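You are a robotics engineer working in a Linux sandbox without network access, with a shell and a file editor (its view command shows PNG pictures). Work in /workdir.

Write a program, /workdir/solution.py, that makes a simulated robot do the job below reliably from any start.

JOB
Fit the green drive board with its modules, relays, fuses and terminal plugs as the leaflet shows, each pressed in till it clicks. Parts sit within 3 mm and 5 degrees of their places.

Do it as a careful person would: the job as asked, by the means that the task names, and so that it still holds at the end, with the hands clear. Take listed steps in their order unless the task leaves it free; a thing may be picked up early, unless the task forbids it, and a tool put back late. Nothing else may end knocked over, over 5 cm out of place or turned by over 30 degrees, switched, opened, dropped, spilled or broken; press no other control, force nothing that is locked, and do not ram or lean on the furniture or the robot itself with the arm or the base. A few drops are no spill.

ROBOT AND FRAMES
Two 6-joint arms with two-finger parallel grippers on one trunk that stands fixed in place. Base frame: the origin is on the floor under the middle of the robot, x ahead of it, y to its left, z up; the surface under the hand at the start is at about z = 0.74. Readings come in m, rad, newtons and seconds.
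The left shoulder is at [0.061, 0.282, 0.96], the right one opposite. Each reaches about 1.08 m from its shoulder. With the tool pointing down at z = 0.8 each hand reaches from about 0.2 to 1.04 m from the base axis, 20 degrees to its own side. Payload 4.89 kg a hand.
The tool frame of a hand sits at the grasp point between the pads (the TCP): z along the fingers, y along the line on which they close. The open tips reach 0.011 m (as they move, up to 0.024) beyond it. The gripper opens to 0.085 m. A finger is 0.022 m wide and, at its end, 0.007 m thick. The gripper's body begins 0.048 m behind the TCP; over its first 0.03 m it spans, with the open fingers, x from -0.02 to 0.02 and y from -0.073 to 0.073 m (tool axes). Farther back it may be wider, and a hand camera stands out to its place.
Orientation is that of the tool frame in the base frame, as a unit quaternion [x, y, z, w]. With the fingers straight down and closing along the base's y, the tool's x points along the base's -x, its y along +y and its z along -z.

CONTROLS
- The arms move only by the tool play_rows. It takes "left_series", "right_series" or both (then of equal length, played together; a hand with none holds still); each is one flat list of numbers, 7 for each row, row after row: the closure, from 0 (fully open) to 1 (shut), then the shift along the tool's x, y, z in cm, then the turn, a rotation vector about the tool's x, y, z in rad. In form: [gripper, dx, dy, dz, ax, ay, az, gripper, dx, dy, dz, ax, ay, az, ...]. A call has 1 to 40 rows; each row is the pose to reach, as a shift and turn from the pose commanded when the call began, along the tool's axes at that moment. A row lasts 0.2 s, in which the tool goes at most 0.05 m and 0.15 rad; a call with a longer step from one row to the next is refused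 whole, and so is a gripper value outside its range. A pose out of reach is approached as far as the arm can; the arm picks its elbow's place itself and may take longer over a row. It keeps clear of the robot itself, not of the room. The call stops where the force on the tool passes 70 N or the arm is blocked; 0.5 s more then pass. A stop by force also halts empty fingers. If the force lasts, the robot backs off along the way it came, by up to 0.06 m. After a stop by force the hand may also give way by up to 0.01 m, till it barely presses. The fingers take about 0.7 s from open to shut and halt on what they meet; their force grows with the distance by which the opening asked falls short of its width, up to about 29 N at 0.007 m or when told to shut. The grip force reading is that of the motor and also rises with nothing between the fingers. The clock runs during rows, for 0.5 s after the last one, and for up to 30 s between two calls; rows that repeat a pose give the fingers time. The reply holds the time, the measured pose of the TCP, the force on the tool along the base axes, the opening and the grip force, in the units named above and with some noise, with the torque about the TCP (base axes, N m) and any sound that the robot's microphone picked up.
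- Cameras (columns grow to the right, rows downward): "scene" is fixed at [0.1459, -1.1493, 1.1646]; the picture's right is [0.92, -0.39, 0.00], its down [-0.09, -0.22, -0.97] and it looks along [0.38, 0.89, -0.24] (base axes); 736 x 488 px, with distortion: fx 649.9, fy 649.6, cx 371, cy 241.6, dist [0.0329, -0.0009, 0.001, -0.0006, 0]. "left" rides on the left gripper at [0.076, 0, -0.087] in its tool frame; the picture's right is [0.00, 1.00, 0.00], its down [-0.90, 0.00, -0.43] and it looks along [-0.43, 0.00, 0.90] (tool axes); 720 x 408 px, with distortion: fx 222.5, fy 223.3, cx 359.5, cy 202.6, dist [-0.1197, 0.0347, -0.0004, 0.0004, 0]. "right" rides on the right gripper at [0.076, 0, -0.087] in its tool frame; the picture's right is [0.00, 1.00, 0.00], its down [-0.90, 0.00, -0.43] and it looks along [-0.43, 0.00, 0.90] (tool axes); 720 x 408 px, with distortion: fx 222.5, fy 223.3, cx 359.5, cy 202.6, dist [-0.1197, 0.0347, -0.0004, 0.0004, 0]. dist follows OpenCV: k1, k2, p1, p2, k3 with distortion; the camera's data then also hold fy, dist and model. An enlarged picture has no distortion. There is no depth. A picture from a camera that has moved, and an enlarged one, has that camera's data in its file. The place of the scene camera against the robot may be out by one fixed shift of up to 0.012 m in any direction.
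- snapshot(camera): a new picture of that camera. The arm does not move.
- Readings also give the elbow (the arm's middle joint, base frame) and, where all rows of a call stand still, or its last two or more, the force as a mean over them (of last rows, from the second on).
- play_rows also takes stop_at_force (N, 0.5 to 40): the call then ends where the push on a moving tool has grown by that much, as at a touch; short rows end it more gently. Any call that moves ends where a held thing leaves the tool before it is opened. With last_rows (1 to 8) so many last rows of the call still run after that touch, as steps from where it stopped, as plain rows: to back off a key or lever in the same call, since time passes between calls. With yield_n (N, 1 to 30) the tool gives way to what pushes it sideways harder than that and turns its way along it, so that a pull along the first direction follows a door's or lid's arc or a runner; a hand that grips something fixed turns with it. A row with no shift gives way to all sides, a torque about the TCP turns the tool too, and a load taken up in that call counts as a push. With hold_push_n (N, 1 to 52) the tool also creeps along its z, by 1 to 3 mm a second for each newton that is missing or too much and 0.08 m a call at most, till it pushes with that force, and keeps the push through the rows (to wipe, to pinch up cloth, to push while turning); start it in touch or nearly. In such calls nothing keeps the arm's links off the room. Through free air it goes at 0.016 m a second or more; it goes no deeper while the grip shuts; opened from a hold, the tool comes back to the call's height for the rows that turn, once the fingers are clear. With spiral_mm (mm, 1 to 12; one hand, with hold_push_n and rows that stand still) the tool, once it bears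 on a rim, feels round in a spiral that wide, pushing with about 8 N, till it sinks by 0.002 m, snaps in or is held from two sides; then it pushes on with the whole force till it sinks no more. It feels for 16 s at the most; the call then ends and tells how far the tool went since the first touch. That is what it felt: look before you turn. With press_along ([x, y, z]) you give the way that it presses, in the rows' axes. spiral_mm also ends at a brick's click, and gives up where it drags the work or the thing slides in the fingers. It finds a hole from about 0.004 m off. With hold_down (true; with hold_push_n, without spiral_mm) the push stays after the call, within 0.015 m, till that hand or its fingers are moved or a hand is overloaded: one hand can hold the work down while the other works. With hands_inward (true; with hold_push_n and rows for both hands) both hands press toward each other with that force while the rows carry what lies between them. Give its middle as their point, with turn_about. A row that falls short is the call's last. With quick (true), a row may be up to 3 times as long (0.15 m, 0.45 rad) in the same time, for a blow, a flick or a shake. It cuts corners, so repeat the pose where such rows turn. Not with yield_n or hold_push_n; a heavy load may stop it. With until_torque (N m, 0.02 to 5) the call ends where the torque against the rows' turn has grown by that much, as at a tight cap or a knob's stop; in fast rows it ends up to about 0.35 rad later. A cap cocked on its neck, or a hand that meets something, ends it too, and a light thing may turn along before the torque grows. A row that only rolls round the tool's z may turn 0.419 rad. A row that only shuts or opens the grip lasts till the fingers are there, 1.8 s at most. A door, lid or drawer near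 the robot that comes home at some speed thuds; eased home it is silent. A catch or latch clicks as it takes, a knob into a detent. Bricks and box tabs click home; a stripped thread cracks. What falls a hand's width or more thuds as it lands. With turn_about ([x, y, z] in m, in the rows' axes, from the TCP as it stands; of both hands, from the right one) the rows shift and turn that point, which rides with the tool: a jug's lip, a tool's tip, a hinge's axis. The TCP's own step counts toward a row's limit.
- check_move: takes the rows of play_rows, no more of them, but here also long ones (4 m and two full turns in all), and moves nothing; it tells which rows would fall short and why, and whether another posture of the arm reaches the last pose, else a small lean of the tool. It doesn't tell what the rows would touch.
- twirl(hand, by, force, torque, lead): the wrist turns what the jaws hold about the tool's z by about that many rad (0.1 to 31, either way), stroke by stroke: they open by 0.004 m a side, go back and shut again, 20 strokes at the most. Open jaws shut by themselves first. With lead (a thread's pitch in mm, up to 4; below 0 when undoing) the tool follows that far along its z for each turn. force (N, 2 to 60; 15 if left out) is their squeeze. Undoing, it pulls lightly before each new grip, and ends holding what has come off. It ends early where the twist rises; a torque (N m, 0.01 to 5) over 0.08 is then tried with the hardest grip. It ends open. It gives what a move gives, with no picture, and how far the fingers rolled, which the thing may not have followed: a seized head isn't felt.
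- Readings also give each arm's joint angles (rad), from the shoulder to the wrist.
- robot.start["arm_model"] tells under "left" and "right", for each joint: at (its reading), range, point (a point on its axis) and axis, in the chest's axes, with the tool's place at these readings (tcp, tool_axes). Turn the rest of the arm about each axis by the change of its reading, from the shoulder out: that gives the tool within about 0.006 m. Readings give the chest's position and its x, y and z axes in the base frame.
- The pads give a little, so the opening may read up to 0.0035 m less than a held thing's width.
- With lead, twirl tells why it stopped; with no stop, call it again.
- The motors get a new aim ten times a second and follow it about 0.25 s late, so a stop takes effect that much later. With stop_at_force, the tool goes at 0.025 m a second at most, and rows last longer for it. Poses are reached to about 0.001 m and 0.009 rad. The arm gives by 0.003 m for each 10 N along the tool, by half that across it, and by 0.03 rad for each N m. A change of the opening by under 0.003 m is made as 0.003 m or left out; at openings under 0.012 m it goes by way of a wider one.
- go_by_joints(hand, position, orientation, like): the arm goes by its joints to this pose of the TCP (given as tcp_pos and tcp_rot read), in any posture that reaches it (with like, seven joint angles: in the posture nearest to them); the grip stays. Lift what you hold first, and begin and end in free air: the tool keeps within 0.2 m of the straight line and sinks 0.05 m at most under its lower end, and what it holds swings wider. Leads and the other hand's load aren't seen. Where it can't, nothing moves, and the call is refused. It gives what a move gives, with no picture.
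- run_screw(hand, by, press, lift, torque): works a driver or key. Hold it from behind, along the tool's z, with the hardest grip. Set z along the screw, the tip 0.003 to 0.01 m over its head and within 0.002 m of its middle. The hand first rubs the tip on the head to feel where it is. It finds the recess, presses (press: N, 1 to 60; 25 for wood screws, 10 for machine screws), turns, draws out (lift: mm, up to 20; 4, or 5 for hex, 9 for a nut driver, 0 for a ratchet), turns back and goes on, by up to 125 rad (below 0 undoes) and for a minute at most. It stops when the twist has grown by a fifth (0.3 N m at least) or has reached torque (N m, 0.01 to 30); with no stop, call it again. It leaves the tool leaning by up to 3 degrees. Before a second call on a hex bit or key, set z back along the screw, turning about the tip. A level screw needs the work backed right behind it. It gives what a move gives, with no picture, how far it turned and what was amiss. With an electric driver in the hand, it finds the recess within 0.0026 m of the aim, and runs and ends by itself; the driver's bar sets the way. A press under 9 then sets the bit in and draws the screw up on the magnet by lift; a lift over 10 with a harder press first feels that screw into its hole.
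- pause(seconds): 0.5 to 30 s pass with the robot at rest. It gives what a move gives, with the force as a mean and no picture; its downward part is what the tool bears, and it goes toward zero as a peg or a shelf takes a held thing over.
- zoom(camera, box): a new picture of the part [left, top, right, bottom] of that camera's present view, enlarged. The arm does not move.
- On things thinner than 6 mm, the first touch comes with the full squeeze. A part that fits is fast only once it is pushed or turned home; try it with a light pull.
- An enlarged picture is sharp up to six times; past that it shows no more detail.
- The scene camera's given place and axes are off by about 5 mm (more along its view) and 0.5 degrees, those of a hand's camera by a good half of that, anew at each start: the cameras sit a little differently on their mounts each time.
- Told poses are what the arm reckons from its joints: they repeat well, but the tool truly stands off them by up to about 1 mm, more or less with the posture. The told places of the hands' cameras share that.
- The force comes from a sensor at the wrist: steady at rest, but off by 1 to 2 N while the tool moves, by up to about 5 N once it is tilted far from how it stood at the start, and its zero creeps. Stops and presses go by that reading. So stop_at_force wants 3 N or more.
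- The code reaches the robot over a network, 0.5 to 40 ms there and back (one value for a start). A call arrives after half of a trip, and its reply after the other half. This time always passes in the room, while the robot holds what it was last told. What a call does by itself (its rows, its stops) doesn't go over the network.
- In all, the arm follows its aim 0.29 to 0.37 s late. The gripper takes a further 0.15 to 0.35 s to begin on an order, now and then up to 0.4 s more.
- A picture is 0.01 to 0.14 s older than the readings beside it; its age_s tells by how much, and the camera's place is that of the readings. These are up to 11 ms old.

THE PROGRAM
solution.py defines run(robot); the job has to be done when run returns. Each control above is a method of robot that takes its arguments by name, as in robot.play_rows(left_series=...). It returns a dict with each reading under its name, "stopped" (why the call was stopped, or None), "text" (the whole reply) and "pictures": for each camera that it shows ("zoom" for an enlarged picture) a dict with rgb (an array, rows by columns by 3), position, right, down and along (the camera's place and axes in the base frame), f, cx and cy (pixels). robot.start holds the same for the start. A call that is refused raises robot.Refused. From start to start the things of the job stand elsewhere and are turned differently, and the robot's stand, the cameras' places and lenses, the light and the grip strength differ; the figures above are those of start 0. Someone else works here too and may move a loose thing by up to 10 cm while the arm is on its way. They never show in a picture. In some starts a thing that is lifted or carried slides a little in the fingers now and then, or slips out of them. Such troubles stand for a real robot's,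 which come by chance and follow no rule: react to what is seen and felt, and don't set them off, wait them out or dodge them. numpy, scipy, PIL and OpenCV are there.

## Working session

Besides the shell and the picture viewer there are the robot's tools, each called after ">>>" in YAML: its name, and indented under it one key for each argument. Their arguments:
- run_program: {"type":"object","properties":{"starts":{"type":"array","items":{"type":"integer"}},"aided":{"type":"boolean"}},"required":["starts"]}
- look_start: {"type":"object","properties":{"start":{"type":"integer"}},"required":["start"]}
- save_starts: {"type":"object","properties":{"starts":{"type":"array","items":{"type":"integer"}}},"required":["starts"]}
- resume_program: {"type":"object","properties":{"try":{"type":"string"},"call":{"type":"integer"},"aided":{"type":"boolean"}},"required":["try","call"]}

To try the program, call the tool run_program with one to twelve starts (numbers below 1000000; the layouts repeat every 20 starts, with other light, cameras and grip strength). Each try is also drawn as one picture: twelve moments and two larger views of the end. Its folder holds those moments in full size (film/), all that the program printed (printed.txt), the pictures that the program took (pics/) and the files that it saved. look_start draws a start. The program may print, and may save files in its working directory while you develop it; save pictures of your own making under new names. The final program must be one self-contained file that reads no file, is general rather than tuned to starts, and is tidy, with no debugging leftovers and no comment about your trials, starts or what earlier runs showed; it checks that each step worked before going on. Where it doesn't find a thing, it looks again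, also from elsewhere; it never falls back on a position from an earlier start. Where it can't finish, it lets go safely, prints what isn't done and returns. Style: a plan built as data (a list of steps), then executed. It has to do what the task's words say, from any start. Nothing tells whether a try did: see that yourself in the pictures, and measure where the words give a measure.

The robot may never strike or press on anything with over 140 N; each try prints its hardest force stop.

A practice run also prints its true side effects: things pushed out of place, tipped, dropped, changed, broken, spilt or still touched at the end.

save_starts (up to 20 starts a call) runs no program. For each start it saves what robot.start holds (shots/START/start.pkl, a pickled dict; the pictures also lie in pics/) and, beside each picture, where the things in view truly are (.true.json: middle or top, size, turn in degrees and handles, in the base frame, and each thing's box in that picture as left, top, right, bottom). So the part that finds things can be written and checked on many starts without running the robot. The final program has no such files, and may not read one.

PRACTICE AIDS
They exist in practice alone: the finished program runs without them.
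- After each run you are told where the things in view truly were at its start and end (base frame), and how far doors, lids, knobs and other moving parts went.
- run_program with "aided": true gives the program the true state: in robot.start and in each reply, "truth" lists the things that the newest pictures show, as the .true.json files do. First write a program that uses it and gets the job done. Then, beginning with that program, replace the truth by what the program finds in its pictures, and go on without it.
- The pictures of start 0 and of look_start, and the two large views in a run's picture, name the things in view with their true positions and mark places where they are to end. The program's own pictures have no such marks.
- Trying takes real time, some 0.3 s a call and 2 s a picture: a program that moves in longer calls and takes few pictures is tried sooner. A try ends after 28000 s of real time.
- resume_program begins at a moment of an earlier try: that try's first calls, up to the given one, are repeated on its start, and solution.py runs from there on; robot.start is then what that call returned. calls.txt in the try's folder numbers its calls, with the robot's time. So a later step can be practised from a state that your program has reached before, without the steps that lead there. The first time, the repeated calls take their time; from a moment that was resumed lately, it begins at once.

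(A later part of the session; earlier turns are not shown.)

```bash
cd /workdir; cat src/p4*
```

```text
# ---------------------------------------------------------------- colours

# Each colour as it looks where the bench reads BENCH: its tones, and how much white sheen it can take.
BENCH = np.array([84.0, 110.0, 108.0])
COLOURS = {
    "bench": ([(84, 110, 108)], 0),
    "tape": ([(187, 150, 55)], 15),
    "red": ([(126, 28, 28), (176, 51, 49)], 110),
    "blue": ([(25, 55, 125), (58, 97, 165)], 110),
    "purple": ([(61, 38, 79), (66, 30, 98), (127, 84, 158)], 110),
    "pcb": ([(46, 95, 58), (34, 92, 50)], 110),
    "green": ([(58, 130, 64)], 45),
    "yellow": ([(194, 155, 29), (178, 166, 45)], 45),
    "orange": ([(189, 94, 31), (178, 108, 40)], 45),
    "pink": ([(188, 110, 126), (175, 130, 146)], 30),
    "brass": ([(117, 84, 28), (170, 125, 40)], 15),
    "grey": ([(102, 101, 97), (130, 130, 126)], 0),
    "metal": ([(110, 104, 94), (190, 183, 168)], 0),
    "white": ([(167, 162, 147), (208, 202, 185)], 0),
    "dark": ([(61, 59, 54)], 0),
    "black": ([(20, 20, 19), (36, 34, 32)], 0),
    "beige": ([(186, 175, 148), (150, 140, 118)], 0),
}
TONE_START, TONE_STEP, TONE_COUNT = np.array([-1.3, -1.8, 2.5]), np.array([0.03, 0.03, 0.12]), (104, 108, 28)


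def tone(rgb):
    """Red against green, blue against both, and brightness, all as logarithms."""
    return np.log(rgb + 12) @ np.array([[1, -1, 0], [-0.5, -0.5, 1], [1 / 3, 1 / 3, 1 / 3]], "f4").T


@lru_cache(maxsize=None)
def tone_table(colour):
    """How well each tone matches the colour, in any light."""
    bases, sheen = COLOURS[colour]
    axes = [(start + step * np.arange(count)).astype("f4") for start, step, count in zip(TONE_START, TONE_STEP, TONE_COUNT)]
    table = np.zeros(TONE_COUNT, "f4")
    for base, shade, white in product(bases, (0.5, 0.65, 0.8, 1, 1.25), np.linspace(0, sqrt(sheen), 1 + sheen // 12) ** 2):
        centre = tone(np.minimum(np.multiply(base, shade) + white, 255))
        spread = 0.07 + 0.08 * norm(centre[:2])
        a, b, light = (np.exp(-0.5 * ((axis - c) / s) ** 2) for axis, c, s in zip(axes, centre, (spread, spread, 0.2)))
        table = np.maximum(table, (a[:, None, None] * b[:, None] * light).astype("f4"))
    return np.minimum(1.5 * table, 1).astype("f2").ravel()


def tone_numbers(rgb):
    cells = np.clip(np.round((tone(rgb) - TONE_START) / TONE_STEP), 0, np.subtract(TONE_COUNT, 1)).astype(int)
    return np.ravel_multi_index(np.moveaxis(cells, -1, 0), TONE_COUNT)


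def matches(numbers, colour):
    return tone_table(colour)[numbers].astype("f4")


def white_balance(images):
    """The gains that make the bench, which fills most of these pictures, read BENCH."""
    pixels = np.vstack([cv2.blur(image, (5, 5))[::5, ::5].reshape(-1, 3) for image in images]).astype("f4")
    usual = np.median(pixels, axis=0)
    for tolerance in (0.2, 0.1, 0.06):
        usual = np.median(pixels[norm((tone(pixels) - tone(usual))[:, :2]) < tolerance], axis=0)
    return (BENCH / usual).astype("f4")


# ---------------------------------------------------------------- pictures

class Camera:
    """What is learnt about a hand camera: how it sits off its told pose, and its colour gains."""

    def __init__(self):
        self.offset, self.gains = np.eye(4), np.ones(3, "f4")


def camera_frame(picture):
    axes = Rotation.from_matrix(np.c_[picture["right"], picture["down"], picture["along"]]).as_matrix()
    return pose(axes, picture["position"])


class View:
    """An enlarged picture of a hand camera. before may hold the same view from an earlier time."""

    def __init__(self, picture, camera, tool, width):
        self.rgb, self.focal, self.centre = picture["rgb"], picture["f"], np.array([picture["cx"], picture["cy"]])
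        self.told, self.camera, self.before = camera_frame(picture), camera, None
        self.tool, self.fingers = tool, fingers(round(width / MM))
        self.size = np.array(self.rgb.shape[1::-1])

    @property
    def frame(self):
        return self.told @ self.camera.offset

    @property
    def eye(self):
        return self.frame[:3, 3]

    @cached_property
    def gains(self):
        """The camera's gains, corrected for this picture's exposure if it shows enough of the bench."""
        pixels = cv2.blur(self.rgb, (5, 5))[::6, ::6].reshape(-1, 3) * self.camera.gains
        bench = pixels[norm((tone(pixels) - tone(BENCH))[:, :2]) < 0.09]
        exposure = np.median(bench.sum(1)) / BENCH.sum() if len(bench) > 0.1 * len(pixels) else 1
        return self.camera.gains / np.float32(np.clip(exposure, 0.7, 1.8))

    def project(self, points):
        local = apply(inverse(self.frame), points)
        return self.focal * local[..., :2] / np.maximum(local[..., 2:], 1e-3) + self.centre

    def sample(self, points, pitch):
        """The balanced colours at an array of points spaced by pitch, and which of them are in plain sight."""
        pixels = self.project(points).astype("f4")
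        blur = 0.4 * pitch * self.focal / norm(points.reshape(-1, 3).mean(0) - self.eye)
        rgb = cv2.remap(cv2.GaussianBlur(self.rgb, (0, 0), max(blur, 0.8)), pixels, None, cv2.INTER_LINEAR,
                        borderMode=cv2.BORDER_REPLICATE)
        seen = cv2.remap(1 - self.silhouette(self.fingers, self.tool, 4), pixels, None, cv2.INTER_NEAREST)
        return rgb * self.gains, seen > 0

    def silhouette(self, shape, frame, margin):
        """A mask of the pixels that the shape covers, grown by margin pixels."""
        mask = np.zeros(self.rgb.shape[:2], "u1")
        for solid in shape.solids:
            corners = np.clip(self.project(apply(frame, np.vstack([solid.lower, solid.upper]))), -2e4, 2e4)
            cv2.fillConvexPoly(mask, cv2.convexHull(np.round(corners).astype("i4")), 1)
        return cv2.dilate(mask, disc(margin))

    def shows(self, points, screens=()):
        """Which points lie in the picture, and not behind the fingers or the (shape, frame) screens."""
        pixels = self.project(points)
        shown = ((pixels > 4) & (pixels < self.size - 5)).all(1)
        for shape, frame, margin in [(self.fingers, self.tool, 0.8 * MM)] + [(*screen, 0) for screen in screens]:
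            eye = apply(inverse(frame), self.eye)
            shown &= shape.cast(eye, apply(inverse(frame), points) - eye, margin).min(1) > 0.998
        return shown


def disc(radius):
    return cv2.getStructuringElement(cv2.MORPH_ELLIPSE, (2 * int(radius) + 1,) * 2)


def evidence(view, points, pitch, colours):
    """For each colour, how much more the view shows it than the background at an array of points; with the samples."""
    rgb, seen = view.sample(points, pitch)
    numbers = tone_numbers(rgb)
    background = matches(numbers, "bench")
    if view.before is not None:
        earlier = np.sqrt(view.before.sample(points, pitch)[0] + 8)
        change = np.min([norm(np.sqrt(rgb + 8) - np.roll(earlier, by, (0, 1))) for by in product((-1, 0, 1), repeat=2)], axis=0)
        background = np.maximum(background, np.exp(-(change / 0.9) ** 2))
    return [(matches(numbers, colour) * (1 - background) - background) * seen for colour in colours], rgb, seen


# ---------------------------------------------------------------- finding a shape's pose

Fit = namedtuple("Fit", "frame score colour edges")  # colour, edges: how well each agrees in the worst view
EDGE_WAYS = 8
EDGE_WORTH = 4 * MM  # an edge counts like a strip of the right colour this wide
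EDGE_DOUBT = 2 * MM  # of each edge point; generous, as neighbours err alike

# How far a fit may shift along, and turn about, each axis; for things in the hand, the tool's axes.
ON_BENCH = (0.01, 0.01, 0.1 * MM, 0.001, 0.001, 0.2)
AS_KNOWN = (2 * MM, 2 * MM, 0.1 * MM, 0.003, 0.003, 0.05)
UNCALIBRATED = (0.01, 0.01, 0.01, 0.02, 0.02, 0.1)
FREE = (0.01, 0.01, 0.01, 0.3, 0.3, 0.3)
IN_HAND = (0.5 * MM, MM, 0.4 * MM, 0.03, 0.02, 0.015)


class Patch:
    """The part of a view around a point, resampled as layers: one for each colour and each edge direction."""

    def __init__(self, view, shape, middle, reach):
        self.view, self.shape, self.eye = view, shape, view.eye
        self.axes = aligning(Z, unit(middle - self.eye))
        self.focal = norm(middle - self.eye) / shape.grain
        self.half = int(1.15 * (shape.radius + reach) / shape.grain) + 3
        fine = (np.arange(4 * self.half + 2) - 2 * self.half - 0.5) * shape.grain / 2
        points = middle + fine[None, :, None] * self.axes[:, 0] + fine[:, None, None] * self.axes[:, 1]
        layers, rgb, seen = evidence(view, points, shape.grain / 2, shape.colours)
        across, down = (cv2.Sobel(np.sqrt(rgb + 8), -1, *order) / 4 for order in ((1, 0), (0, 1)))
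        plus, cross = np.sum(across ** 2 - down ** 2, -1), 2 * np.sum(across * down, -1)
        seen = cv2.erode(seen.astype("u1"), disc(2))
        for way in np.arange(EDGE_WAYS) * 2 * pi / EDGE_WAYS:
            strength = np.sqrt(np.maximum(-plus * cos(way) - cross * sin(way), 0))
            layers.append((cv2.dilate(np.clip(strength / 1.5 - 0.1, 0, 1), disc(1)) - 0.3) * seen)
        self.layers = np.stack([cv2.resize(layer.astype("f4"), None, fx=0.5, fy=0.5, interpolation=cv2.INTER_AREA)
                                for layer in layers])

    def cells(self, points):
        local = (points - self.eye) @ self.axes
        return self.focal * local[..., :2] / local[..., 2:] + self.half

    def scores(self, frame, reach):
        """How well the shape fits when it is shifted across the patch by up to reach cells."""
        surface, colours, edge, ways = self.shape.look(apply(inverse(frame), self.eye))
        ways = ways @ frame[:3, :3].T @ self.axes
        ways = np.round(np.arctan2(ways[:, 1], ways[:, 0]) / pi * EDGE_WAYS).astype(int) % EDGE_WAYS
        windows = sliding_window_view(self.layers, (2 * reach + 1,) * 2, axis=(1, 2))
        total, grain = 0, self.shape.grain
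        for points, layer, worth in ((surface, colours, (1.6 * grain) ** 2),
                                     (edge, len(self.shape.colours) + ways, EDGE_WORTH * grain)):
            u, v = np.clip(np.round(self.cells(apply(frame, points))).astype(int) - reach, 0, windows.shape[1] - 1).T
            total = total + worth * windows[layer, v, u].sum(0)
        return total

    def grade(self, frame, screens):
        """The score of a pose, its mean colour evidence, and the share of its edges that are there."""
        surface, colours = self.shape.surface(apply(inverse(frame), self.eye), self.shape.grain)
        surface = apply(frame, surface)
        u, v = np.clip(np.round(self.cells(surface)).astype(int), 0, 2 * self.half).T
        colour = self.layers[colours, v, u][self.view.shows(surface, screens)]
        _, _, miss, strength, crisp = find_edges(self.view, self.shape, frame, self.shape.grain, screens)
        support = strength * np.exp(-(miss / (0.4 * self.shape.grain)) ** 2)
        score = self.shape.grain * (self.shape.grain * colour.sum() + EDGE_WORTH * crisp @ (support - 0.3))
        return score, colour.sum() / max(len(colour), len(surface) / 4), crisp @ support / (crisp.sum() + 5)


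def find_edges(view, shape, frame, reach, screens=()):
    """Looks for the shape's edges within reach of where the pose puts them.

    Gives the edge points, the normals of the planes through them and the eye, how far along
    these the edges were found, how strong they are, and how crisp they should be.
    """
    points, ways, crisp = shape.outline(apply(inverse(frame), view.eye))
    points, ways = apply(frame, points), ways @ frame[:3, :3].T
    normals = np.cross(ways, unit(points - view.eye))
    keep = view.shows(points, screens) & (norm(normals) > 0.3)
    points, ways, normals, crisp = points[keep], ways[keep], unit(normals[keep]), crisp[keep]
    if not keep.any():
        return points, normals, crisp, crisp, crisp
    pitch = max(norm(points.mean(0) - view.eye) / view.focal, reach / 12)
    offsets = steps(max(reach, 1.5 * pitch) + 2 * pitch, pitch)
    lines = points[:, None] + offsets[:, None] * normals[:, None]
    soft = softened(view)
    profile = np.mean([cv2.remap(soft, view.project(lines + aside * pitch * ways[:, None]).astype("f4"), None,
                                 cv2.INTER_LINEAR, borderMode=cv2.BORDER_REPLICATE) for aside in (-1.5, 0, 1.5)], axis=0)
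    slope, offsets = norm(profile[:, 2:] - profile[:, :-2]), offsets[2:-2]
    left, middle, right = slope[:, :-2], slope[:, 1:-1], slope[:, 2:]
    peak = (middle > left) & (middle >= right)
    best = np.arange(len(points)), np.argmax(
        peak * np.minimum(middle, 2 + 0.2 * middle) * np.exp(-0.5 * (offsets / (0.6 * reach)) ** 2), axis=1)
    left, middle, right = left[best], middle[best], right[best]
    miss = offsets[best[1]] + pitch * np.clip(0.5 * (left - right) / np.minimum(left - 2 * middle + right, -1e-6), -0.5, 0.5)
    return points, normals, miss, np.clip((middle - 0.25) / 0.8, 0, 1) * peak[best], crisp


@lru_cache(maxsize=4)
def softened(view):
    return cv2.GaussianBlur(np.sqrt(view.rgb * view.gains + 8), (0, 0), 0.8)


def refine(views, shape, frame, freedom, reaches, screens=(), axes=np.eye(3)):
    """Draws the pose onto the edges in the views. freedom is given along the axes, reaches in mm."""
    stiffness, moved = 1 / np.square(freedom), np.zeros(6)
    for reach in np.multiply(reaches, MM):
        middle = apply(frame, shape.middle)
        normal_matrix, pull = np.diag(stiffness), -stiffness * moved
        for view in views:
            points, normals, miss, strength, crisp = find_edges(view, shape, frame, reach, screens)
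            slopes = np.c_[normals @ axes, np.cross(points - middle, normals) @ axes]
            trust = 1 / (1 + (miss / (0.35 * reach)) ** 2) ** 2
            weights = strength * crisp * trust * len(trust) / (trust.sum() + 1) / EDGE_DOUBT ** 2
            normal_matrix += slopes.T @ (slopes * weights[:, None])
            pull += slopes.T @ (weights * miss)
        change = np.linalg.solve(normal_matrix, pull)
        moved += change
        frame = shape.centred(turn(axes @ change[3:]) @ frame[:3, :3], middle + axes @ change[:3])
    return frame


def graded(patches, frame, screens=()):
    scores, colours, edges = zip(*(patch.grade(frame, screens) for patch in patches))
    return Fit(frame, sum(scores), min(colours), min(edges))


def best(fits):
    return max(fits, key=lambda fit: fit.score)


def search(views, shape, frames, shifts, freedom, screens=(), keep=6):
    """Tries every frame at every shift, refines the best that differ, and gives the best Fit of those."""
    middle = np.mean([apply(frame, shape.middle) for frame in frames], axis=0)
    patches = [Patch(view, shape, middle, norm(shifts).max() + 0.005) for view in views]
    moves = [np.round(patch.cells(middle + shifts) - patch.half).astype(int) for patch in patches]
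    reach, tried = abs(np.array(moves)).max(), []
    for frame in frames:
        total = sum(patch.scores(frame, reach)[move[:, 1] + reach, move[:, 0] + reach] for patch, move in zip(patches, moves))
        tried.append((total.max(), shifted(frame, shifts[total.argmax()])))
    chosen = []
    for _, frame in sorted(tried, key=lambda entry: -entry[0]):
        twins = [frame, frame @ pose(turn(pi * Z))] if shape.symmetric else [frame]
        if len(chosen) < keep and all(angle_between(twin, other) > 0.25 for twin in twins for other in chosen):
            chosen.append(frame)
    reaches = np.array([2, 2, 1.5, 1, 1, 0.6]) * shape.grain / MM
    fits = [graded(patches, refine(views, shape, frame, freedom, reaches, screens), screens) for frame in chosen]
    return graded(patches, refine(views, shape, best(fits).frame, freedom, (1, 0.8, 0.6), screens), screens)


def search_near(views, shape, frame, reach, freedom, screens=()):
    """The best Fit close to an expected pose."""
    middle, pitch = apply(frame, shape.middle), 2 * shape.grain / shape.radius
    frames = [shape.centred(turn(yaw * Z) @ frame[:3, :3], middle) for yaw in steps(2 * pitch, pitch)]
    return search(views, shape, frames, level_shifts(reach, shape.grain), freedom, screens, keep=1)


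def level_shifts(reach, pitch):
    shifts = grid(steps(reach, pitch), steps(reach, pitch), [0])
    return shifts[norm(shifts) <= reach]


def search_bench(views, shape, place, reach, rests=None, screens=()):
    """The best Fit among the poses in which the shape rests on the bench near the place."""
    count = int(min(72, 1.8 * shape.radius / shape.grain))
    frames = [pose(turn(2 * pi * k / count * Z), (place[0], place[1], TABLE)) @ rest
              for rest in rests or shape.rests for k in range(count)]
    return search(views, shape, frames, level_shifts(reach, shape.grain), ON_BENCH, screens)


def search_anyhow(views, shape, place, reach, screens=()):
    """The best Fit in any attitude, near the place in space; this takes two views."""
    frames = [shape.centred(turn(k * pi / 10 * Z) @ aligning(up, Z), place) for up in directions(130) for k in range(20)]
    shifts = grid(*[steps(reach, shape.grain)] * 3)
    return search(views, shape, frames, shifts[norm(shifts) <= reach], FREE, screens, keep=16)


def search_hold(view, shape, frame, downs):
    """The best Fit of a held part. It may have turned a little, or slid along one of the downward directions."""
    middle, axes = apply(frame, shape.middle), view.tool[:3, :3]
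    patches = [Patch(view, shape, middle, 0.015)]

    def fit_from(start):
        return graded(patches, refine([view], shape, start, IN_HAND, (2, 1.5, 1.2, 1, 0.8, 0.6, 0.5), axes=axes))

    still = fit_from(frame)
    if still.edges > 0.7:
        return still
    turns = [angle * axes[:, 0] for angle in (-0.08, 0.08)] + [angle * axes[:, 1] for angle in (-0.2, -0.1, 0.1, 0.2)]
    starts = [shape.centred(turn(vector) @ frame[:3, :3], middle) for vector in turns]
    for down in downs:
        along_pads = unit(down - down @ axes[:, 1] * axes[:, 1])
        starts += [shifted(frame, (drop * along_pads + aside * axes[:, 1]) * MM)
                   for drop in range(2, 13, 2) for aside in (-2, 0, 2)]
    moved = max(map(fit_from, starts), key=lambda fit: fit.edges - 0.01 * norm(fit.frame[:3, 3] - frame[:3, 3]) / MM)
    return moved if moved.edges > still.edges + 0.14 else still


def spots(view, shape, height, wanted=None):
    """(strength, place) wherever the view shows the shape's colours gathered with bench around, the strongest first."""
    pitch, size = 2 * MM, int(shape.radius / MM)
    points = ground(view, pitch) + height * Z
    layers, _, seen = evidence(view, points, pitch, shape.colours)
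    taken = (np.max(layers, axis=0) > -0.3) & seen
    layers = dict(zip(shape.colours, np.clip(layers, 0, 1) * (1 if wanted is None else wanted(points))))
    own, every = (cv2.GaussianBlur(layer.astype("f4"), (0, 0), size / 6)
                  for layer in (layers[shape.solids[0].colour], np.max(list(layers.values()), axis=0)))
    near, wide = (cv2.blur(taken.astype("f4"), (side, side)) * side ** 2 for side in (size, 2 * size))
    amount = (own + np.minimum(every, 3 * own)) * (1 - 0.9 * (wide - near) / (3 * size ** 2)) ** 2
    peaks = (own > 0.02) & (amount == cv2.dilate(amount, np.ones((3 * size // 4,) * 2)))
    return sorted(zip(amount[peaks], points[peaks]), key=lambda spot: -spot[0])


def ground(view, pitch):
    """An array of points on the bench that covers what the view shows of it steeply enough."""
    rays = np.c_[(grid((0, 1), (0, 1)) * view.size - view.centre) / view.focal, np.ones(4)] @ view.frame[:3, :3].T
    ends = view.eye[:2] + (view.eye[2] - TABLE) * np.clip(rays[:, :2] / np.maximum(-rays[:, 2:], 0.1), -1.4, 1.4)
    xs, ys = (np.arange(round(low / pitch), round(high / pitch)) * pitch for low, high in zip(ends.min(0), ends.max(0)))
    return grid(xs, ys, [TABLE]).reshape(len(xs), len(ys), 3)


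def calibrate(views, board, frames):
    """Sets the camera's offset so that all views agree on one level board on the bench, and gives its pose.

    frames holds the board's pose as fitted in each view.
    """
    camera, marks = views[0].camera, []
    for view, frame in zip(views, frames):
        points, normals, miss, strength, crisp = find_edges(view, board, frame, 0.7 * MM)
        seen = apply(inverse(view.frame), points + miss[:, None] * normals)
        planes = normals @ view.frame[:3, :3]
        weights = np.sqrt(strength * crisp / (1 + (miss / (0.3 * MM)) ** 2)) / MM
        marks.append((view.told, apply(inverse(frame), points), planes, np.sum(seen * planes, 1), weights))

    def unpack(x):
        return pose(turn(x[3:6]), x[:3]), pose(turn(x[8] * Z), (x[6], x[7], TABLE))

    def misses(x):
        offset, common = unpack(x)
        return np.concatenate([x[:6] / np.repeat([3 * MM, 0.005], 3)] + [
            weights * (np.sum(apply(inverse(told @ offset) @ common, points) * planes, 1) - depth)
            for told, points, planes, depth, weights in marks])

    start = np.r_[np.zeros(6), frames[0][:2, 3], atan2(frames[0][1, 0], frames[0][0, 0])]
    camera.offset, common = unpack(least_squares(misses, start, x_scale=MM).x)
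    return common
```

```bash
cd /workdir; cat src/p9*
```

```text
# ---------------------------------------------------------------- the job

SURVEY = [(x, y) for y in (0.22, -0.28) for x in (0.76, 0.58, 0.38)]  # where the cameras look down from
SURVEY_HEIGHT = 1.053
ATTEMPTS = 14  # moves and mishaps allowed for one part
PRESS_FORCES = (28, 40)
ARM_GIVE = 0.6 * MM  # for each newton, at the most
FEELERS = (0.0, 0.0, 1.5 * MM, -1.5 * MM)  # how far to the side a part is offered to its place, try by try


def convincing(fit):
    return fit.edges > 0.4 and fit.colour > 0.2


def sure(fit):
    return fit.edges > 0.58 and fit.colour > 0.2


def lowest(shape, frame):
    return apply(frame, shape.corners)[:, 2].min()


def on_table(shape, frame):
    return shifted(frame, Z * (TABLE - lowest(shape, frame)))


class Job:
    def __init__(self, robot):
        self.arms = [Arm(robot, "right"), Arm(robot, "left")]  # the one at work comes first
        self.board = Fixture("board", Shape(bare_board(), BOARD_GRAIN))
        self.stand = Fixture("fuse stand", STAND)
        self.map = self.survey_views = None
        self.hints = {}  # for each kind of part, the poses in which one was seen, the likeliest first
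        self.board_views = []  # (arm, board's pose, view): the board as it should look
        self.board_in_doubt = False
        self.fitted = []  # the steps that are done
        self.grasp = None  # of the part that the hand has closed on
        self.taken_from = None  # the tool's pose when it did
        self.failed_grasps = []

    # ------------------------------------------------------------ getting to know the bench

    @property
    def known(self):
        return [fixture.thing for fixture in (self.board, self.stand) if fixture.frame is not None]

    def heights(self, margins=MARGINS[0]):
        return self.map.heights(self.known, margins) if self.map else np.zeros(MAP_SIZE, "f4")

    def use(self, arm):
        """Parks the other arm."""
        if arm is not self.arms[0]:
            self.arms.reverse()
        other = self.arms[1]
        if norm(other.tool[:3, 3] - other.park[:3, 3]) > 0.02:
            other.travel(other.park, self.heights())
        return arm

    def look(self, target, size, distance=0.2, slant=radians(10), turned=0.0, sight=radians(10), arms=None, load=None):
        """Brings a camera over the target and takes a picture."""
        heights = self.heights()
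        for arm in arms or sorted(self.arms, key=lambda arm: -arm.sign * target[1] - 0.15 * (arm is self.arms[0])):
            tool = arm.viewpoint(target, heights, distance, slant, np.clip(arm.azimuth, -1.5, 1.5) + turned, sight)
            if tool is not None:
                self.use(arm).travel(tool, heights, load)
                return arm.photo(target, size)
        raise Unseen("no camera can be brought there")

    def survey(self, shift=0.0):
        """Pictures of the whole bench from above."""
        views = []
        for arm in sorted(self.arms, key=lambda arm: -arm.sign):
            if self.map:
                self.use(arm)
            for x, y in SURVEY:
                if y * arm.sign > 0:
                    tool = pose(DOWN, (x + arm.mount[0, 3] - shift, y - shift * arm.sign, SURVEY_HEIGHT))
                    arm.follow(path(arm.sign, arm.tool, shifted(arm.tool, Z * max(0.0, SURVEY_HEIGHT - arm.tool[2, 3]))) or [])
                    arm.follow(path(arm.sign, arm.tool, tool))
                    views.append(arm.photo(np.array([x - shift + 0.07, y - shift * arm.sign, TABLE]), 0.44))
        self.survey_views, self.hints = views, {}

    def sightings(self, views, shape, count, rests=None):
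        """Fits of the shape at the strongest spots of its colours in the views, the best first."""
        height = min(apply(rest, shape.middle)[2] for rest in rests or shape.rests)
        wanted = None if shape is self.board.shape else partial(self.likely, shape)
        found = sorted(((strength, place, view) for view in views for strength, place in spots(view, shape, height, wanted)),
                       key=lambda spot: -spot[0] / sqrt(1 + 4 * norm(spot[1][:2] - spot[2].eye[:2])))
        places, fits = [], []
        for _, place, view in found:
            if len(fits) < count and all(norm(place - other) > shape.radius for other in places):
                places.append(place)
                fits.append(search_bench([view], shape, place, 0.012 + 0.35 * shape.radius, rests))
        return sorted(fits, key=lambda fit: -fit.score)

    def likely(self, shape, points):
        """How much the points count as places for the shape: not on the board or among tall things,
        and little on the tape if that has its colour."""
        local, where = abs(apply(inverse(self.board.frame), points)), cells(points)
        off_board = (local[..., 0] > 0.112) | (local[..., 1] > 0.076)
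        return off_board * (self.map.tall[where] == 0) * (1 - 0.8 * self.map.tape[where] * ("yellow" in shape.colours))

    def find_board(self):
        for shift in (0.0, 0.05, -0.04):
            self.survey(shift)
            if not self.map:
                for arm in self.arms:
                    arm.camera.gains = white_balance([view.rgb for view in self.survey_views if view.camera is arm.camera])
            fits = self.sightings(self.survey_views, self.board.shape, 3, rests=[np.eye(4)])
            if fits and fits[0].colour > 0.5:
                self.board.frame = pose(turn(atan2(fits[0].frame[1, 0], fits[0].frame[0, 0]) * Z), (*fits[0].frame[:2, 3], TABLE))
                return
        raise Trouble("the board is not to be seen")

    def calibrate(self, arm):
        """Looks at the board from four sides to learn how the arm's camera really sits."""
        shape = self.board.shape
        for _ in range(3):
            views, frames = [], []
            for azimuth, slant in ((-1.9, 22), (-0.6, 10), (0.6, 10), (1.9, 22)):
                views.append(self.look(apply(self.board.frame, shape.middle), 0.25, 0.24, radians(slant),
                                       azimuth - np.clip(arm.azimuth, -1.5, 1.5), radians(slant), [arm]))
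                frames.append(self.track(self.board, views[-1], freedom=UNCALIBRATED))
            for _ in range(3):
                frames = [refine([view], shape, frame, UNCALIBRATED, (3, 2, 1.5, 1, 1, 0.7)) for view, frame in zip(views, frames)]
                frames = [calibrate(views, shape, frames)] * len(views)
            if graded([Patch(view, shape, frames[0][:3, 3], 0) for view in views], frames[0]).edges > 0.68:
                self.board.frame = frames[0]
                return
            arm.camera.offset = np.eye(4)
        raise Trouble(f"the {arm.side} camera's pictures of the board do not agree")

    def prepare(self):
        self.find_board()
        first_seen = self.board.frame
        self.map = Map(self.survey_views, self.known)
        for arm in list(self.arms):
            self.calibrate(arm)
        stands = self.sightings(self.survey_views, STAND, 3, rests=[np.eye(4)])
        if stands and convincing(stands[0]):
            self.stand.frame = stands[0].frame
        self.map = Map(self.survey_views, [(self.board.shape, first_seen)] + self.known[1:])

    def track(self, fixture, view, screens=(), freedom=ON_BENCH):
        """Brings the fixture's pose up to date from a view, also if it has been moved; gives the pose."""
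        fit = search_near([view], fixture.shape, fixture.frame, 0.015, freedom, screens)
        if not sure(fit):
            moved = [search_near([view], fixture.shape, other.frame, 0.006, freedom, screens)
                     for other in self.sightings([view], fixture.shape, 2, rests=[np.eye(4)])]
            fit = best([fit] + moved)
        if not (convincing(fit) and fit.colour > 0.4):
            raise Unseen(f"the {fixture.name} is not where it was")
        fixture.frame = fit.frame
        return fit.frame

    def recover(self, fixture, load=None, screens=lambda view: ()):
        """Looks for a fixture that is no longer where it was, from higher up and from several sides."""
        for turned in (0.0, 1.5, -3.0):
            view = self.look(fixture.frame[:3, 3], 0.45, 0.33, turned=turned, arms=self.arms[:1], load=load)
            with suppress(Unseen):
                return self.track(fixture, view, screens(view))
        raise Trouble(f"the {fixture.name} is not to be seen")

    def view_board(self):
        """Takes two pictures of the whole board and keeps them for comparison."""
        arm, views = self.arms[0], []
        arm.open()
        for _ in range(4):
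            before = self.board.frame
            across = atan2(before[1, 1], before[0, 1]) - np.clip(arm.azimuth, -1.5, 1.5)
            turned, slant = ((across + pi / 2) % pi - pi / 2, 10) if not views else (-1.4 * np.sign(arm.azimuth), 30)
            view = self.look(apply(before, self.board.shape.middle), 0.25, 0.26, radians(slant), turned, radians(12), [arm])
            try:
                self.track(self.board, view)
            except Unseen:
                self.recover(self.board)
            views = views + [view] if norm(self.board.frame[:3, 3] - before[:3, 3]) < 0.01 else []
            if len(views) == 2:
                self.map.update(views, self.known)
                self.board_views = [(arm, self.board.frame, view) for view in views]
                return
        raise Trouble("the board does not stay in place")

    # ------------------------------------------------------------ finding a part

    def find(self, kind):
        """The pose of a loose part of this kind, from two close looks."""
        shape = PARTS[kind]
        for shift in (None, 0.0, 0.05, -0.04):
            if shift is not None:
                self.survey(shift)
                self.board_in_doubt = True
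            if kind not in self.hints:
                self.hints[kind] = [fit.frame for fit in self.sightings(self.survey_views, shape, 8) if fit.edges > 0.25]
            if self.board_in_doubt:
                frame = self.find_on_board(shape)
                if frame is not None:
                    return frame
                self.board_in_doubt = False
            while self.hints[kind]:
                with suppress(Unseen):
                    return self.inspect(shape, self.hints[kind].pop(0))
        raise Stuck("no such part is to be found")

    def inspect(self, shape, hint):
        """Looks closely at the hinted pose, and around it if the part is not there."""
        screens, expected = self.known, apply(hint, shape.middle)
        first = self.look(expected, 0.24)
        fits = [search_near([first], shape, hint, 0.008, ON_BENCH, screens)]
        if not sure(fits[0]):
            fits += self.sightings([first], shape, 3)
        guess = best(fits)
        if guess.colour < 0.15:
            raise Unseen("nothing of its colour is there")
        place = apply(guess.frame, shape.middle)
        views = [first, self.second_look(place)]
        fit = search_near(views, shape, guess.frame, 0.006, ON_BENCH, screens)
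        other = search_bench(views, shape, place, 0.012, screens=screens)
        fit = other if other.score > 1.05 * fit.score else fit
        if not sure(fit):
            other = search_anyhow(views, shape, place, 0.02, screens)
            fit = other if other.score > 1.1 * fit.score and lowest(shape, other.frame) > TABLE - 2 * MM else fit
        if not convincing(fit) or self.is_fitted(shape, fit.frame):
            raise Unseen("no loose part of its shape is there")
        self.map.update(views[:1], self.known, [(shape, fit.frame)])
        return on_table(shape, fit.frame) if lowest(shape, fit.frame) < TABLE + 2 * MM else fit.frame

    def is_fitted(self, shape, frame):
        middle = apply(inverse(self.board.frame) @ frame, shape.middle)
        return any(norm(apply(seat(step), PARTS[step.kind].middle) - middle) < 0.015 for step in self.fitted)

    def second_look(self, place, slant=33):
        arm = self.arms[0]
        return self.look(place, 0.1, 0.23, radians(slant), -1.2 * np.sign(arm.azimuth), radians(18), [arm])

    def find_on_board(self, shape):
        """Compares the board with how it looked, and gives the pose of a part that has come to lie on it."""
        views = []
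        for arm, frame, earlier in self.board_views:
            self.use(arm).travel(earlier.tool, self.heights())
            views.append(arm.photo(apply(frame, self.board.shape.middle), 0.25))
            with suppress(Unseen):
                if norm(self.track(self.board, views[-1])[:3, 3] - frame[:3, 3]) < 2 * MM:
                    views[-1].before = earlier

        def near_board(points):
            return (abs(apply(inverse(self.board.frame), points))[..., :2] < (0.135, 0.1)).all(-1)

        screens = self.known
        for _, place in spots(views[0], shape, DECK * MM + 0.012, near_board)[:3]:
            fit = search_anyhow(views, shape, place, 0.026, screens)
            if fit.edges > 0.22 and fit.colour > 0.1 and not self.is_fitted(shape, fit.frame):
                place = apply(fit.frame, shape.middle)
                close = [self.look(place, 0.1, arms=self.arms[:1]), self.second_look(place, 28)]
                fit = search_near(close + views, shape, fit.frame, 0.004, FREE, screens)
                if fit.edges > 0.35:
                    return fit.frame
        return None

    # ------------------------------------------------------------ moving a part

    def planner(self, step, margins=MARGINS[0]):
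        return Planner(step, self.arms, self.board, self.stand, self.heights(margins))

    def glance(self, arm, shape, frame):
        """The pose of a part under the hand, if it is about where it is expected."""
        middle = apply(frame, shape.middle)
        views = [arm.photo(middle, 0.07)]
        near = refine(views, shape, frame, AS_KNOWN, (2, 1.5, 1, 1, 0.8, 0.6), self.known)
        fit = graded([Patch(views[0], shape, middle, 0.003)], near, self.known)
        if not sure(fit):
            other = search_near(views, shape, frame, 0.003, AS_KNOWN, self.known)
            fit = other if other.edges > fit.edges + 0.1 else fit
        return fit.frame if fit.edges > 0.4 and norm(apply(fit.frame, shape.middle) - middle) < 4 * MM else None

    def pick(self, planner, move, frame):
        """Takes hold of the part; gives the grasp as it came out."""
        arm, grasp = self.use(move.arm), move.grasp
        arm.open(grasp.width + move.gap)
        arm.travel(arm.aloft(frame @ grasp.tool, arm.width), planner.heights)
        frame = self.glance(arm, planner.shape, frame)
        if frame is None:
            raise Trouble("the part is not where it was")
        self.failed_grasps.append(grasp)
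        goal = frame @ grasp.tool
        arm.line_up(goal)
        if arm.feel(goal, 4 * MM, GUARD_FORCE)["stopped"] and arm.tool[2, 3] > goal[2, 3] + 1.5 * MM:
            raise Trouble("the fingers met something on the way down")
        if arm.tool[2, 3] > goal[2, 3] + 0.5 * MM:
            arm.feel(goal, MM, GUARD_FORCE)
        arm.shut()
        if abs(arm.width - grasp.width) > 3 * MM:
            arm.open(grasp.width + move.gap)
            raise Trouble("the fingers did not close on the part as expected")
        self.failed_grasps.pop()
        self.taken_from = arm.tool
        drift = inverse(arm.tool) @ goal
        return Grasp(grasp.tool @ inverse(pose(position=drift[:3, 3] * (1, 0, 1))), grasp.width)

    def measure_hold(self, arm, shape, grasp):
        """The grasp as the camera shows it now, for the part may have slid in the fingers."""
        frame = arm.tool @ inverse(grasp.tool)
        earlier = arm.tool[:3, :3] @ -self.taken_from[2, :3]
        downs = [-Z] if earlier @ -Z > 0.95 else [-Z, earlier - Z, earlier]
        fit = search_hold(arm.photo(apply(frame, shape.middle), 2 * shape.radius + 0.025), shape, frame, downs)
        if fit.edges < 0.3:
            raise Trouble("the part does not sit in the fingers as it should")
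        return Grasp(inverse(fit.frame) @ arm.tool, arm.width if abs(arm.width - grasp.width) > 2 * MM else grasp.width)

    def look_under(self, step, move):
        """Looks past the held part at its place, and brings fixture and map up to date."""
        def held(view):
            return [(PARTS[step.kind], view.tool @ inverse(move.grasp.tool))]

        view = move.arm.photo(apply(move.fixture.frame, move.place[:3, 3]), 0.15)
        try:
            if move.fixture is not BARE_BENCH:
                self.track(move.fixture, view, held(view))
            self.map.update([view], self.known, held=held(view))
        except Unseen:
            self.recover(move.fixture, load_of(PARTS[step.kind], move.grasp), held)

    def bring(self, step, move):
        """Carries the part over its place, and looks at hold and place; gives the Move as it then stands."""
        arm, shape = move.arm, PARTS[step.kind]
        for _ in range(5):
            load = load_of(shape, move.grasp)
            arm.travel(arm.aloft(move.tool, arm.width, load), self.heights(), load)
            self.grasp = self.measure_hold(arm, shape, move.grasp)
            move = move._replace(grasp=self.grasp)
            self.look_under(step, move)
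            gaps = (self.planner(step, margins).gap_at(move) for margins in MARGINS)
            move = move._replace(gap=next(filter(None, gaps), 0))
            if not move.gap:
                move = self.planner(step).move_from_hand(arm, self.grasp)
                if move is None:
                    break
            elif norm(move.tool[:2, 3] - arm.tool[:2, 3]) < 0.012 and angle_between(move.tool, arm.tool) < 0.12:
                return move
        raise Trouble("there is no room to set the part down as it is held")

    def lower(self, move, aside):
        """Brings the part straight down to just above its place; gives the tool's pose for the place."""
        arm, above = move.arm, (6 if move.fixture is BARE_BENCH else 13) * MM
        goal = shifted(move.tool, aside * unit(np.cross(move.tool[:3, 1], Z)))
        arm.line_up(goal)
        return None if arm.feel(shifted(goal, Z * above), 5 * MM, GUARD_FORCE)["stopped"] else goal

    def release(self, move):
        move.arm.open(move.grasp.width + move.gap)
        self.grasp = None
        move.arm.rise(0.05)

    def set_down(self, step, move, goal):
        """Sets the part on the bench or into the stand; says whether it went down all the way."""
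        move.arm.feel(shifted(goal, -6 * MM * Z), 1.5 * MM, 3)
        if move.arm.tool[2, 3] > goal[2, 3] + 4 * MM and move.fixture is self.stand:
            return False
        self.hints[step.kind].insert(0, move.fixture.frame @ move.place)
        self.release(move)
        return True

    def press(self, step, move, goal):
        """Presses the part into its socket. Gives None if it does not go in; else lets go and says whether it is home."""
        for force in PRESS_FORCES:
            clicked = "snap" in move.arm.feel(shifted(goal, -Z * (force * ARM_GIVE + 3 * MM)), 1.5 * MM, force)["text"]
            left = move.arm.tool[2, 3] - goal[2, 3]
            if clicked or left > 6 * MM:
                break
        if not clicked and left > 1.5 * MM:
            return None
        self.release(move)
        if clicked:
            return True
        seen = self.glance(move.arm, PARTS[step.kind], self.board.frame @ move.place)
        self.board_in_doubt = seen is None or self.in_socket(step, seen) is None
        return not self.board_in_doubt

    def in_socket(self, step, frame):
        """The pose of the part straight over its seat, if that is about where it stands; else None."""
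        for half in half_turns(PARTS[step.kind]):
            place = self.board.frame @ seat(step) @ half
            off = frame[:3, 3] - place[:3, 3]
            if norm(off[:2]) < 3 * MM and off[2] < 6 * MM and angle_between(frame, place) < radians(9):
                return shifted(place, Z * max(0.0, off[2]))
        return None

    def advance(self, step):
        """Finds the part and makes one move with it; says whether it is now fitted."""
        frame = self.find(step.kind)
        started = self.in_socket(step, frame)
        frame = frame if started is None else started
        self.hints[step.kind].insert(0, frame)
        for margins in MARGINS:
            planner = self.planner(step, margins)
            move = planner.first_move(frame, failed=self.failed_grasps)
            if move:
                break
        else:
            raise Trouble("no hand can get at the part")
        self.grasp = self.pick(planner, move, frame)
        self.hints[step.kind].pop(0)
        move = move._replace(grasp=self.grasp)
        if started is not None and move.fixture is self.board:
            home = self.press(step, move, shifted(move.arm.tool, Z * (move.tool[2, 3] - move.arm.tool[2, 3])))
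            if home is not None:
                return home
        for aside in FEELERS:
            move.arm.rise(0.02)
            move = self.bring(step, move)
            goal = self.lower(move, aside)
            if goal is None:
                continue
            if move.fixture is not self.board:
                if self.set_down(step, move, goal):
                    return False
            elif (home := self.press(step, move, goal)) is not None:
                return home
        raise Trouble(f"the part does not go into its place in the {move.fixture.name}")

    def let_go(self, step):
        """Sets what the hand holds on a free spot, tilted as it was taken, and lifts the open hand clear."""
        arm, shape = self.arms[0], PARTS[step.kind]
        if self.grasp:
            load = load_of(shape, self.grasp)
            for spot in self.planner(step).free_spots(arm.tool[:3, 3]) * arm.holding:
                with suppress(Trouble):
                    arm.rise(0.02)
                    arm.travel(self.over(spot, load), self.heights(), load)
                    break
            with suppress(Trouble):
                for _ in range(3):
                    if not arm.holding or arm.feel(shifted(arm.tool, -0.1 * Z), 3 * MM, 3)["stopped"]:
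                        break
            below = on_table(shape, arm.tool @ inverse(self.grasp.tool))
            self.hints[step.kind].insert(0, below)
            self.grasp, self.board_in_doubt = None, norm(below[:2, 3] - self.board.frame[:2, 3]) < 0.2
        if arm.closure:
            arm.open(min(arm.width + GAPS[1], OPENING))
        arm.rise(max(0.01, arm.aloft(arm.tool, arm.width)[2, 3] - arm.tool[2, 3]))

    def over(self, spot, load):
        """A tool pose over the spot, tilted as when it took its load, from which it can go down to the bench."""
        arm, heights = self.arms[0], self.heights()
        for yaw in sorted(steps(pi, pi / 6), key=abs):
            tool = pose(turn(yaw * Z) @ self.taken_from[:3, :3], spot + 0.03 * Z)
            if arm.fits(tool, OPENING, heights) and arm.fits(arm.aloft(tool, arm.width, load), arm.width, heights):
                return arm.aloft(tool, arm.width, load)
        raise Trouble("the hand has no room there")

    def fit(self, step):
        """Moves the step's part until it is fitted, and takes it into the model of the board."""
        self.failed_grasps = []
        for _ in range(ATTEMPTS):
            try:
                self.arms[0].open()
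                if self.advance(step):
                    self.fitted.append(step)
                    solids = self.board.shape.solids + PARTS[step.kind].solids_at(seat(step))
                    self.board.shape, self.board_in_doubt = Shape(solids, BOARD_GRAIN), False
                    return
            except Trouble as trouble:
                print(f"{step.name}: {trouble}")
                with suppress(Trouble):
                    self.let_go(step)
        raise Stuck("too many attempts failed")

    def finish(self):
        for arm in self.arms:
            with suppress(Trouble):
                arm.open()
                arm.travel(arm.park, self.heights())


def run(robot):
    job = Job(robot)
    try:
        job.prepare()
        for step in PLAN:
            with suppress(Trouble):
                job.view_board()
            job.fit(step)
            print(f"fitted: {step.name}")
    except (Trouble, Stuck) as trouble:
        print(f"stopped, as {trouble}; not fitted: {', '.join(step.name for step in PLAN if step not in job.fitted)}")
    job.finish()
```

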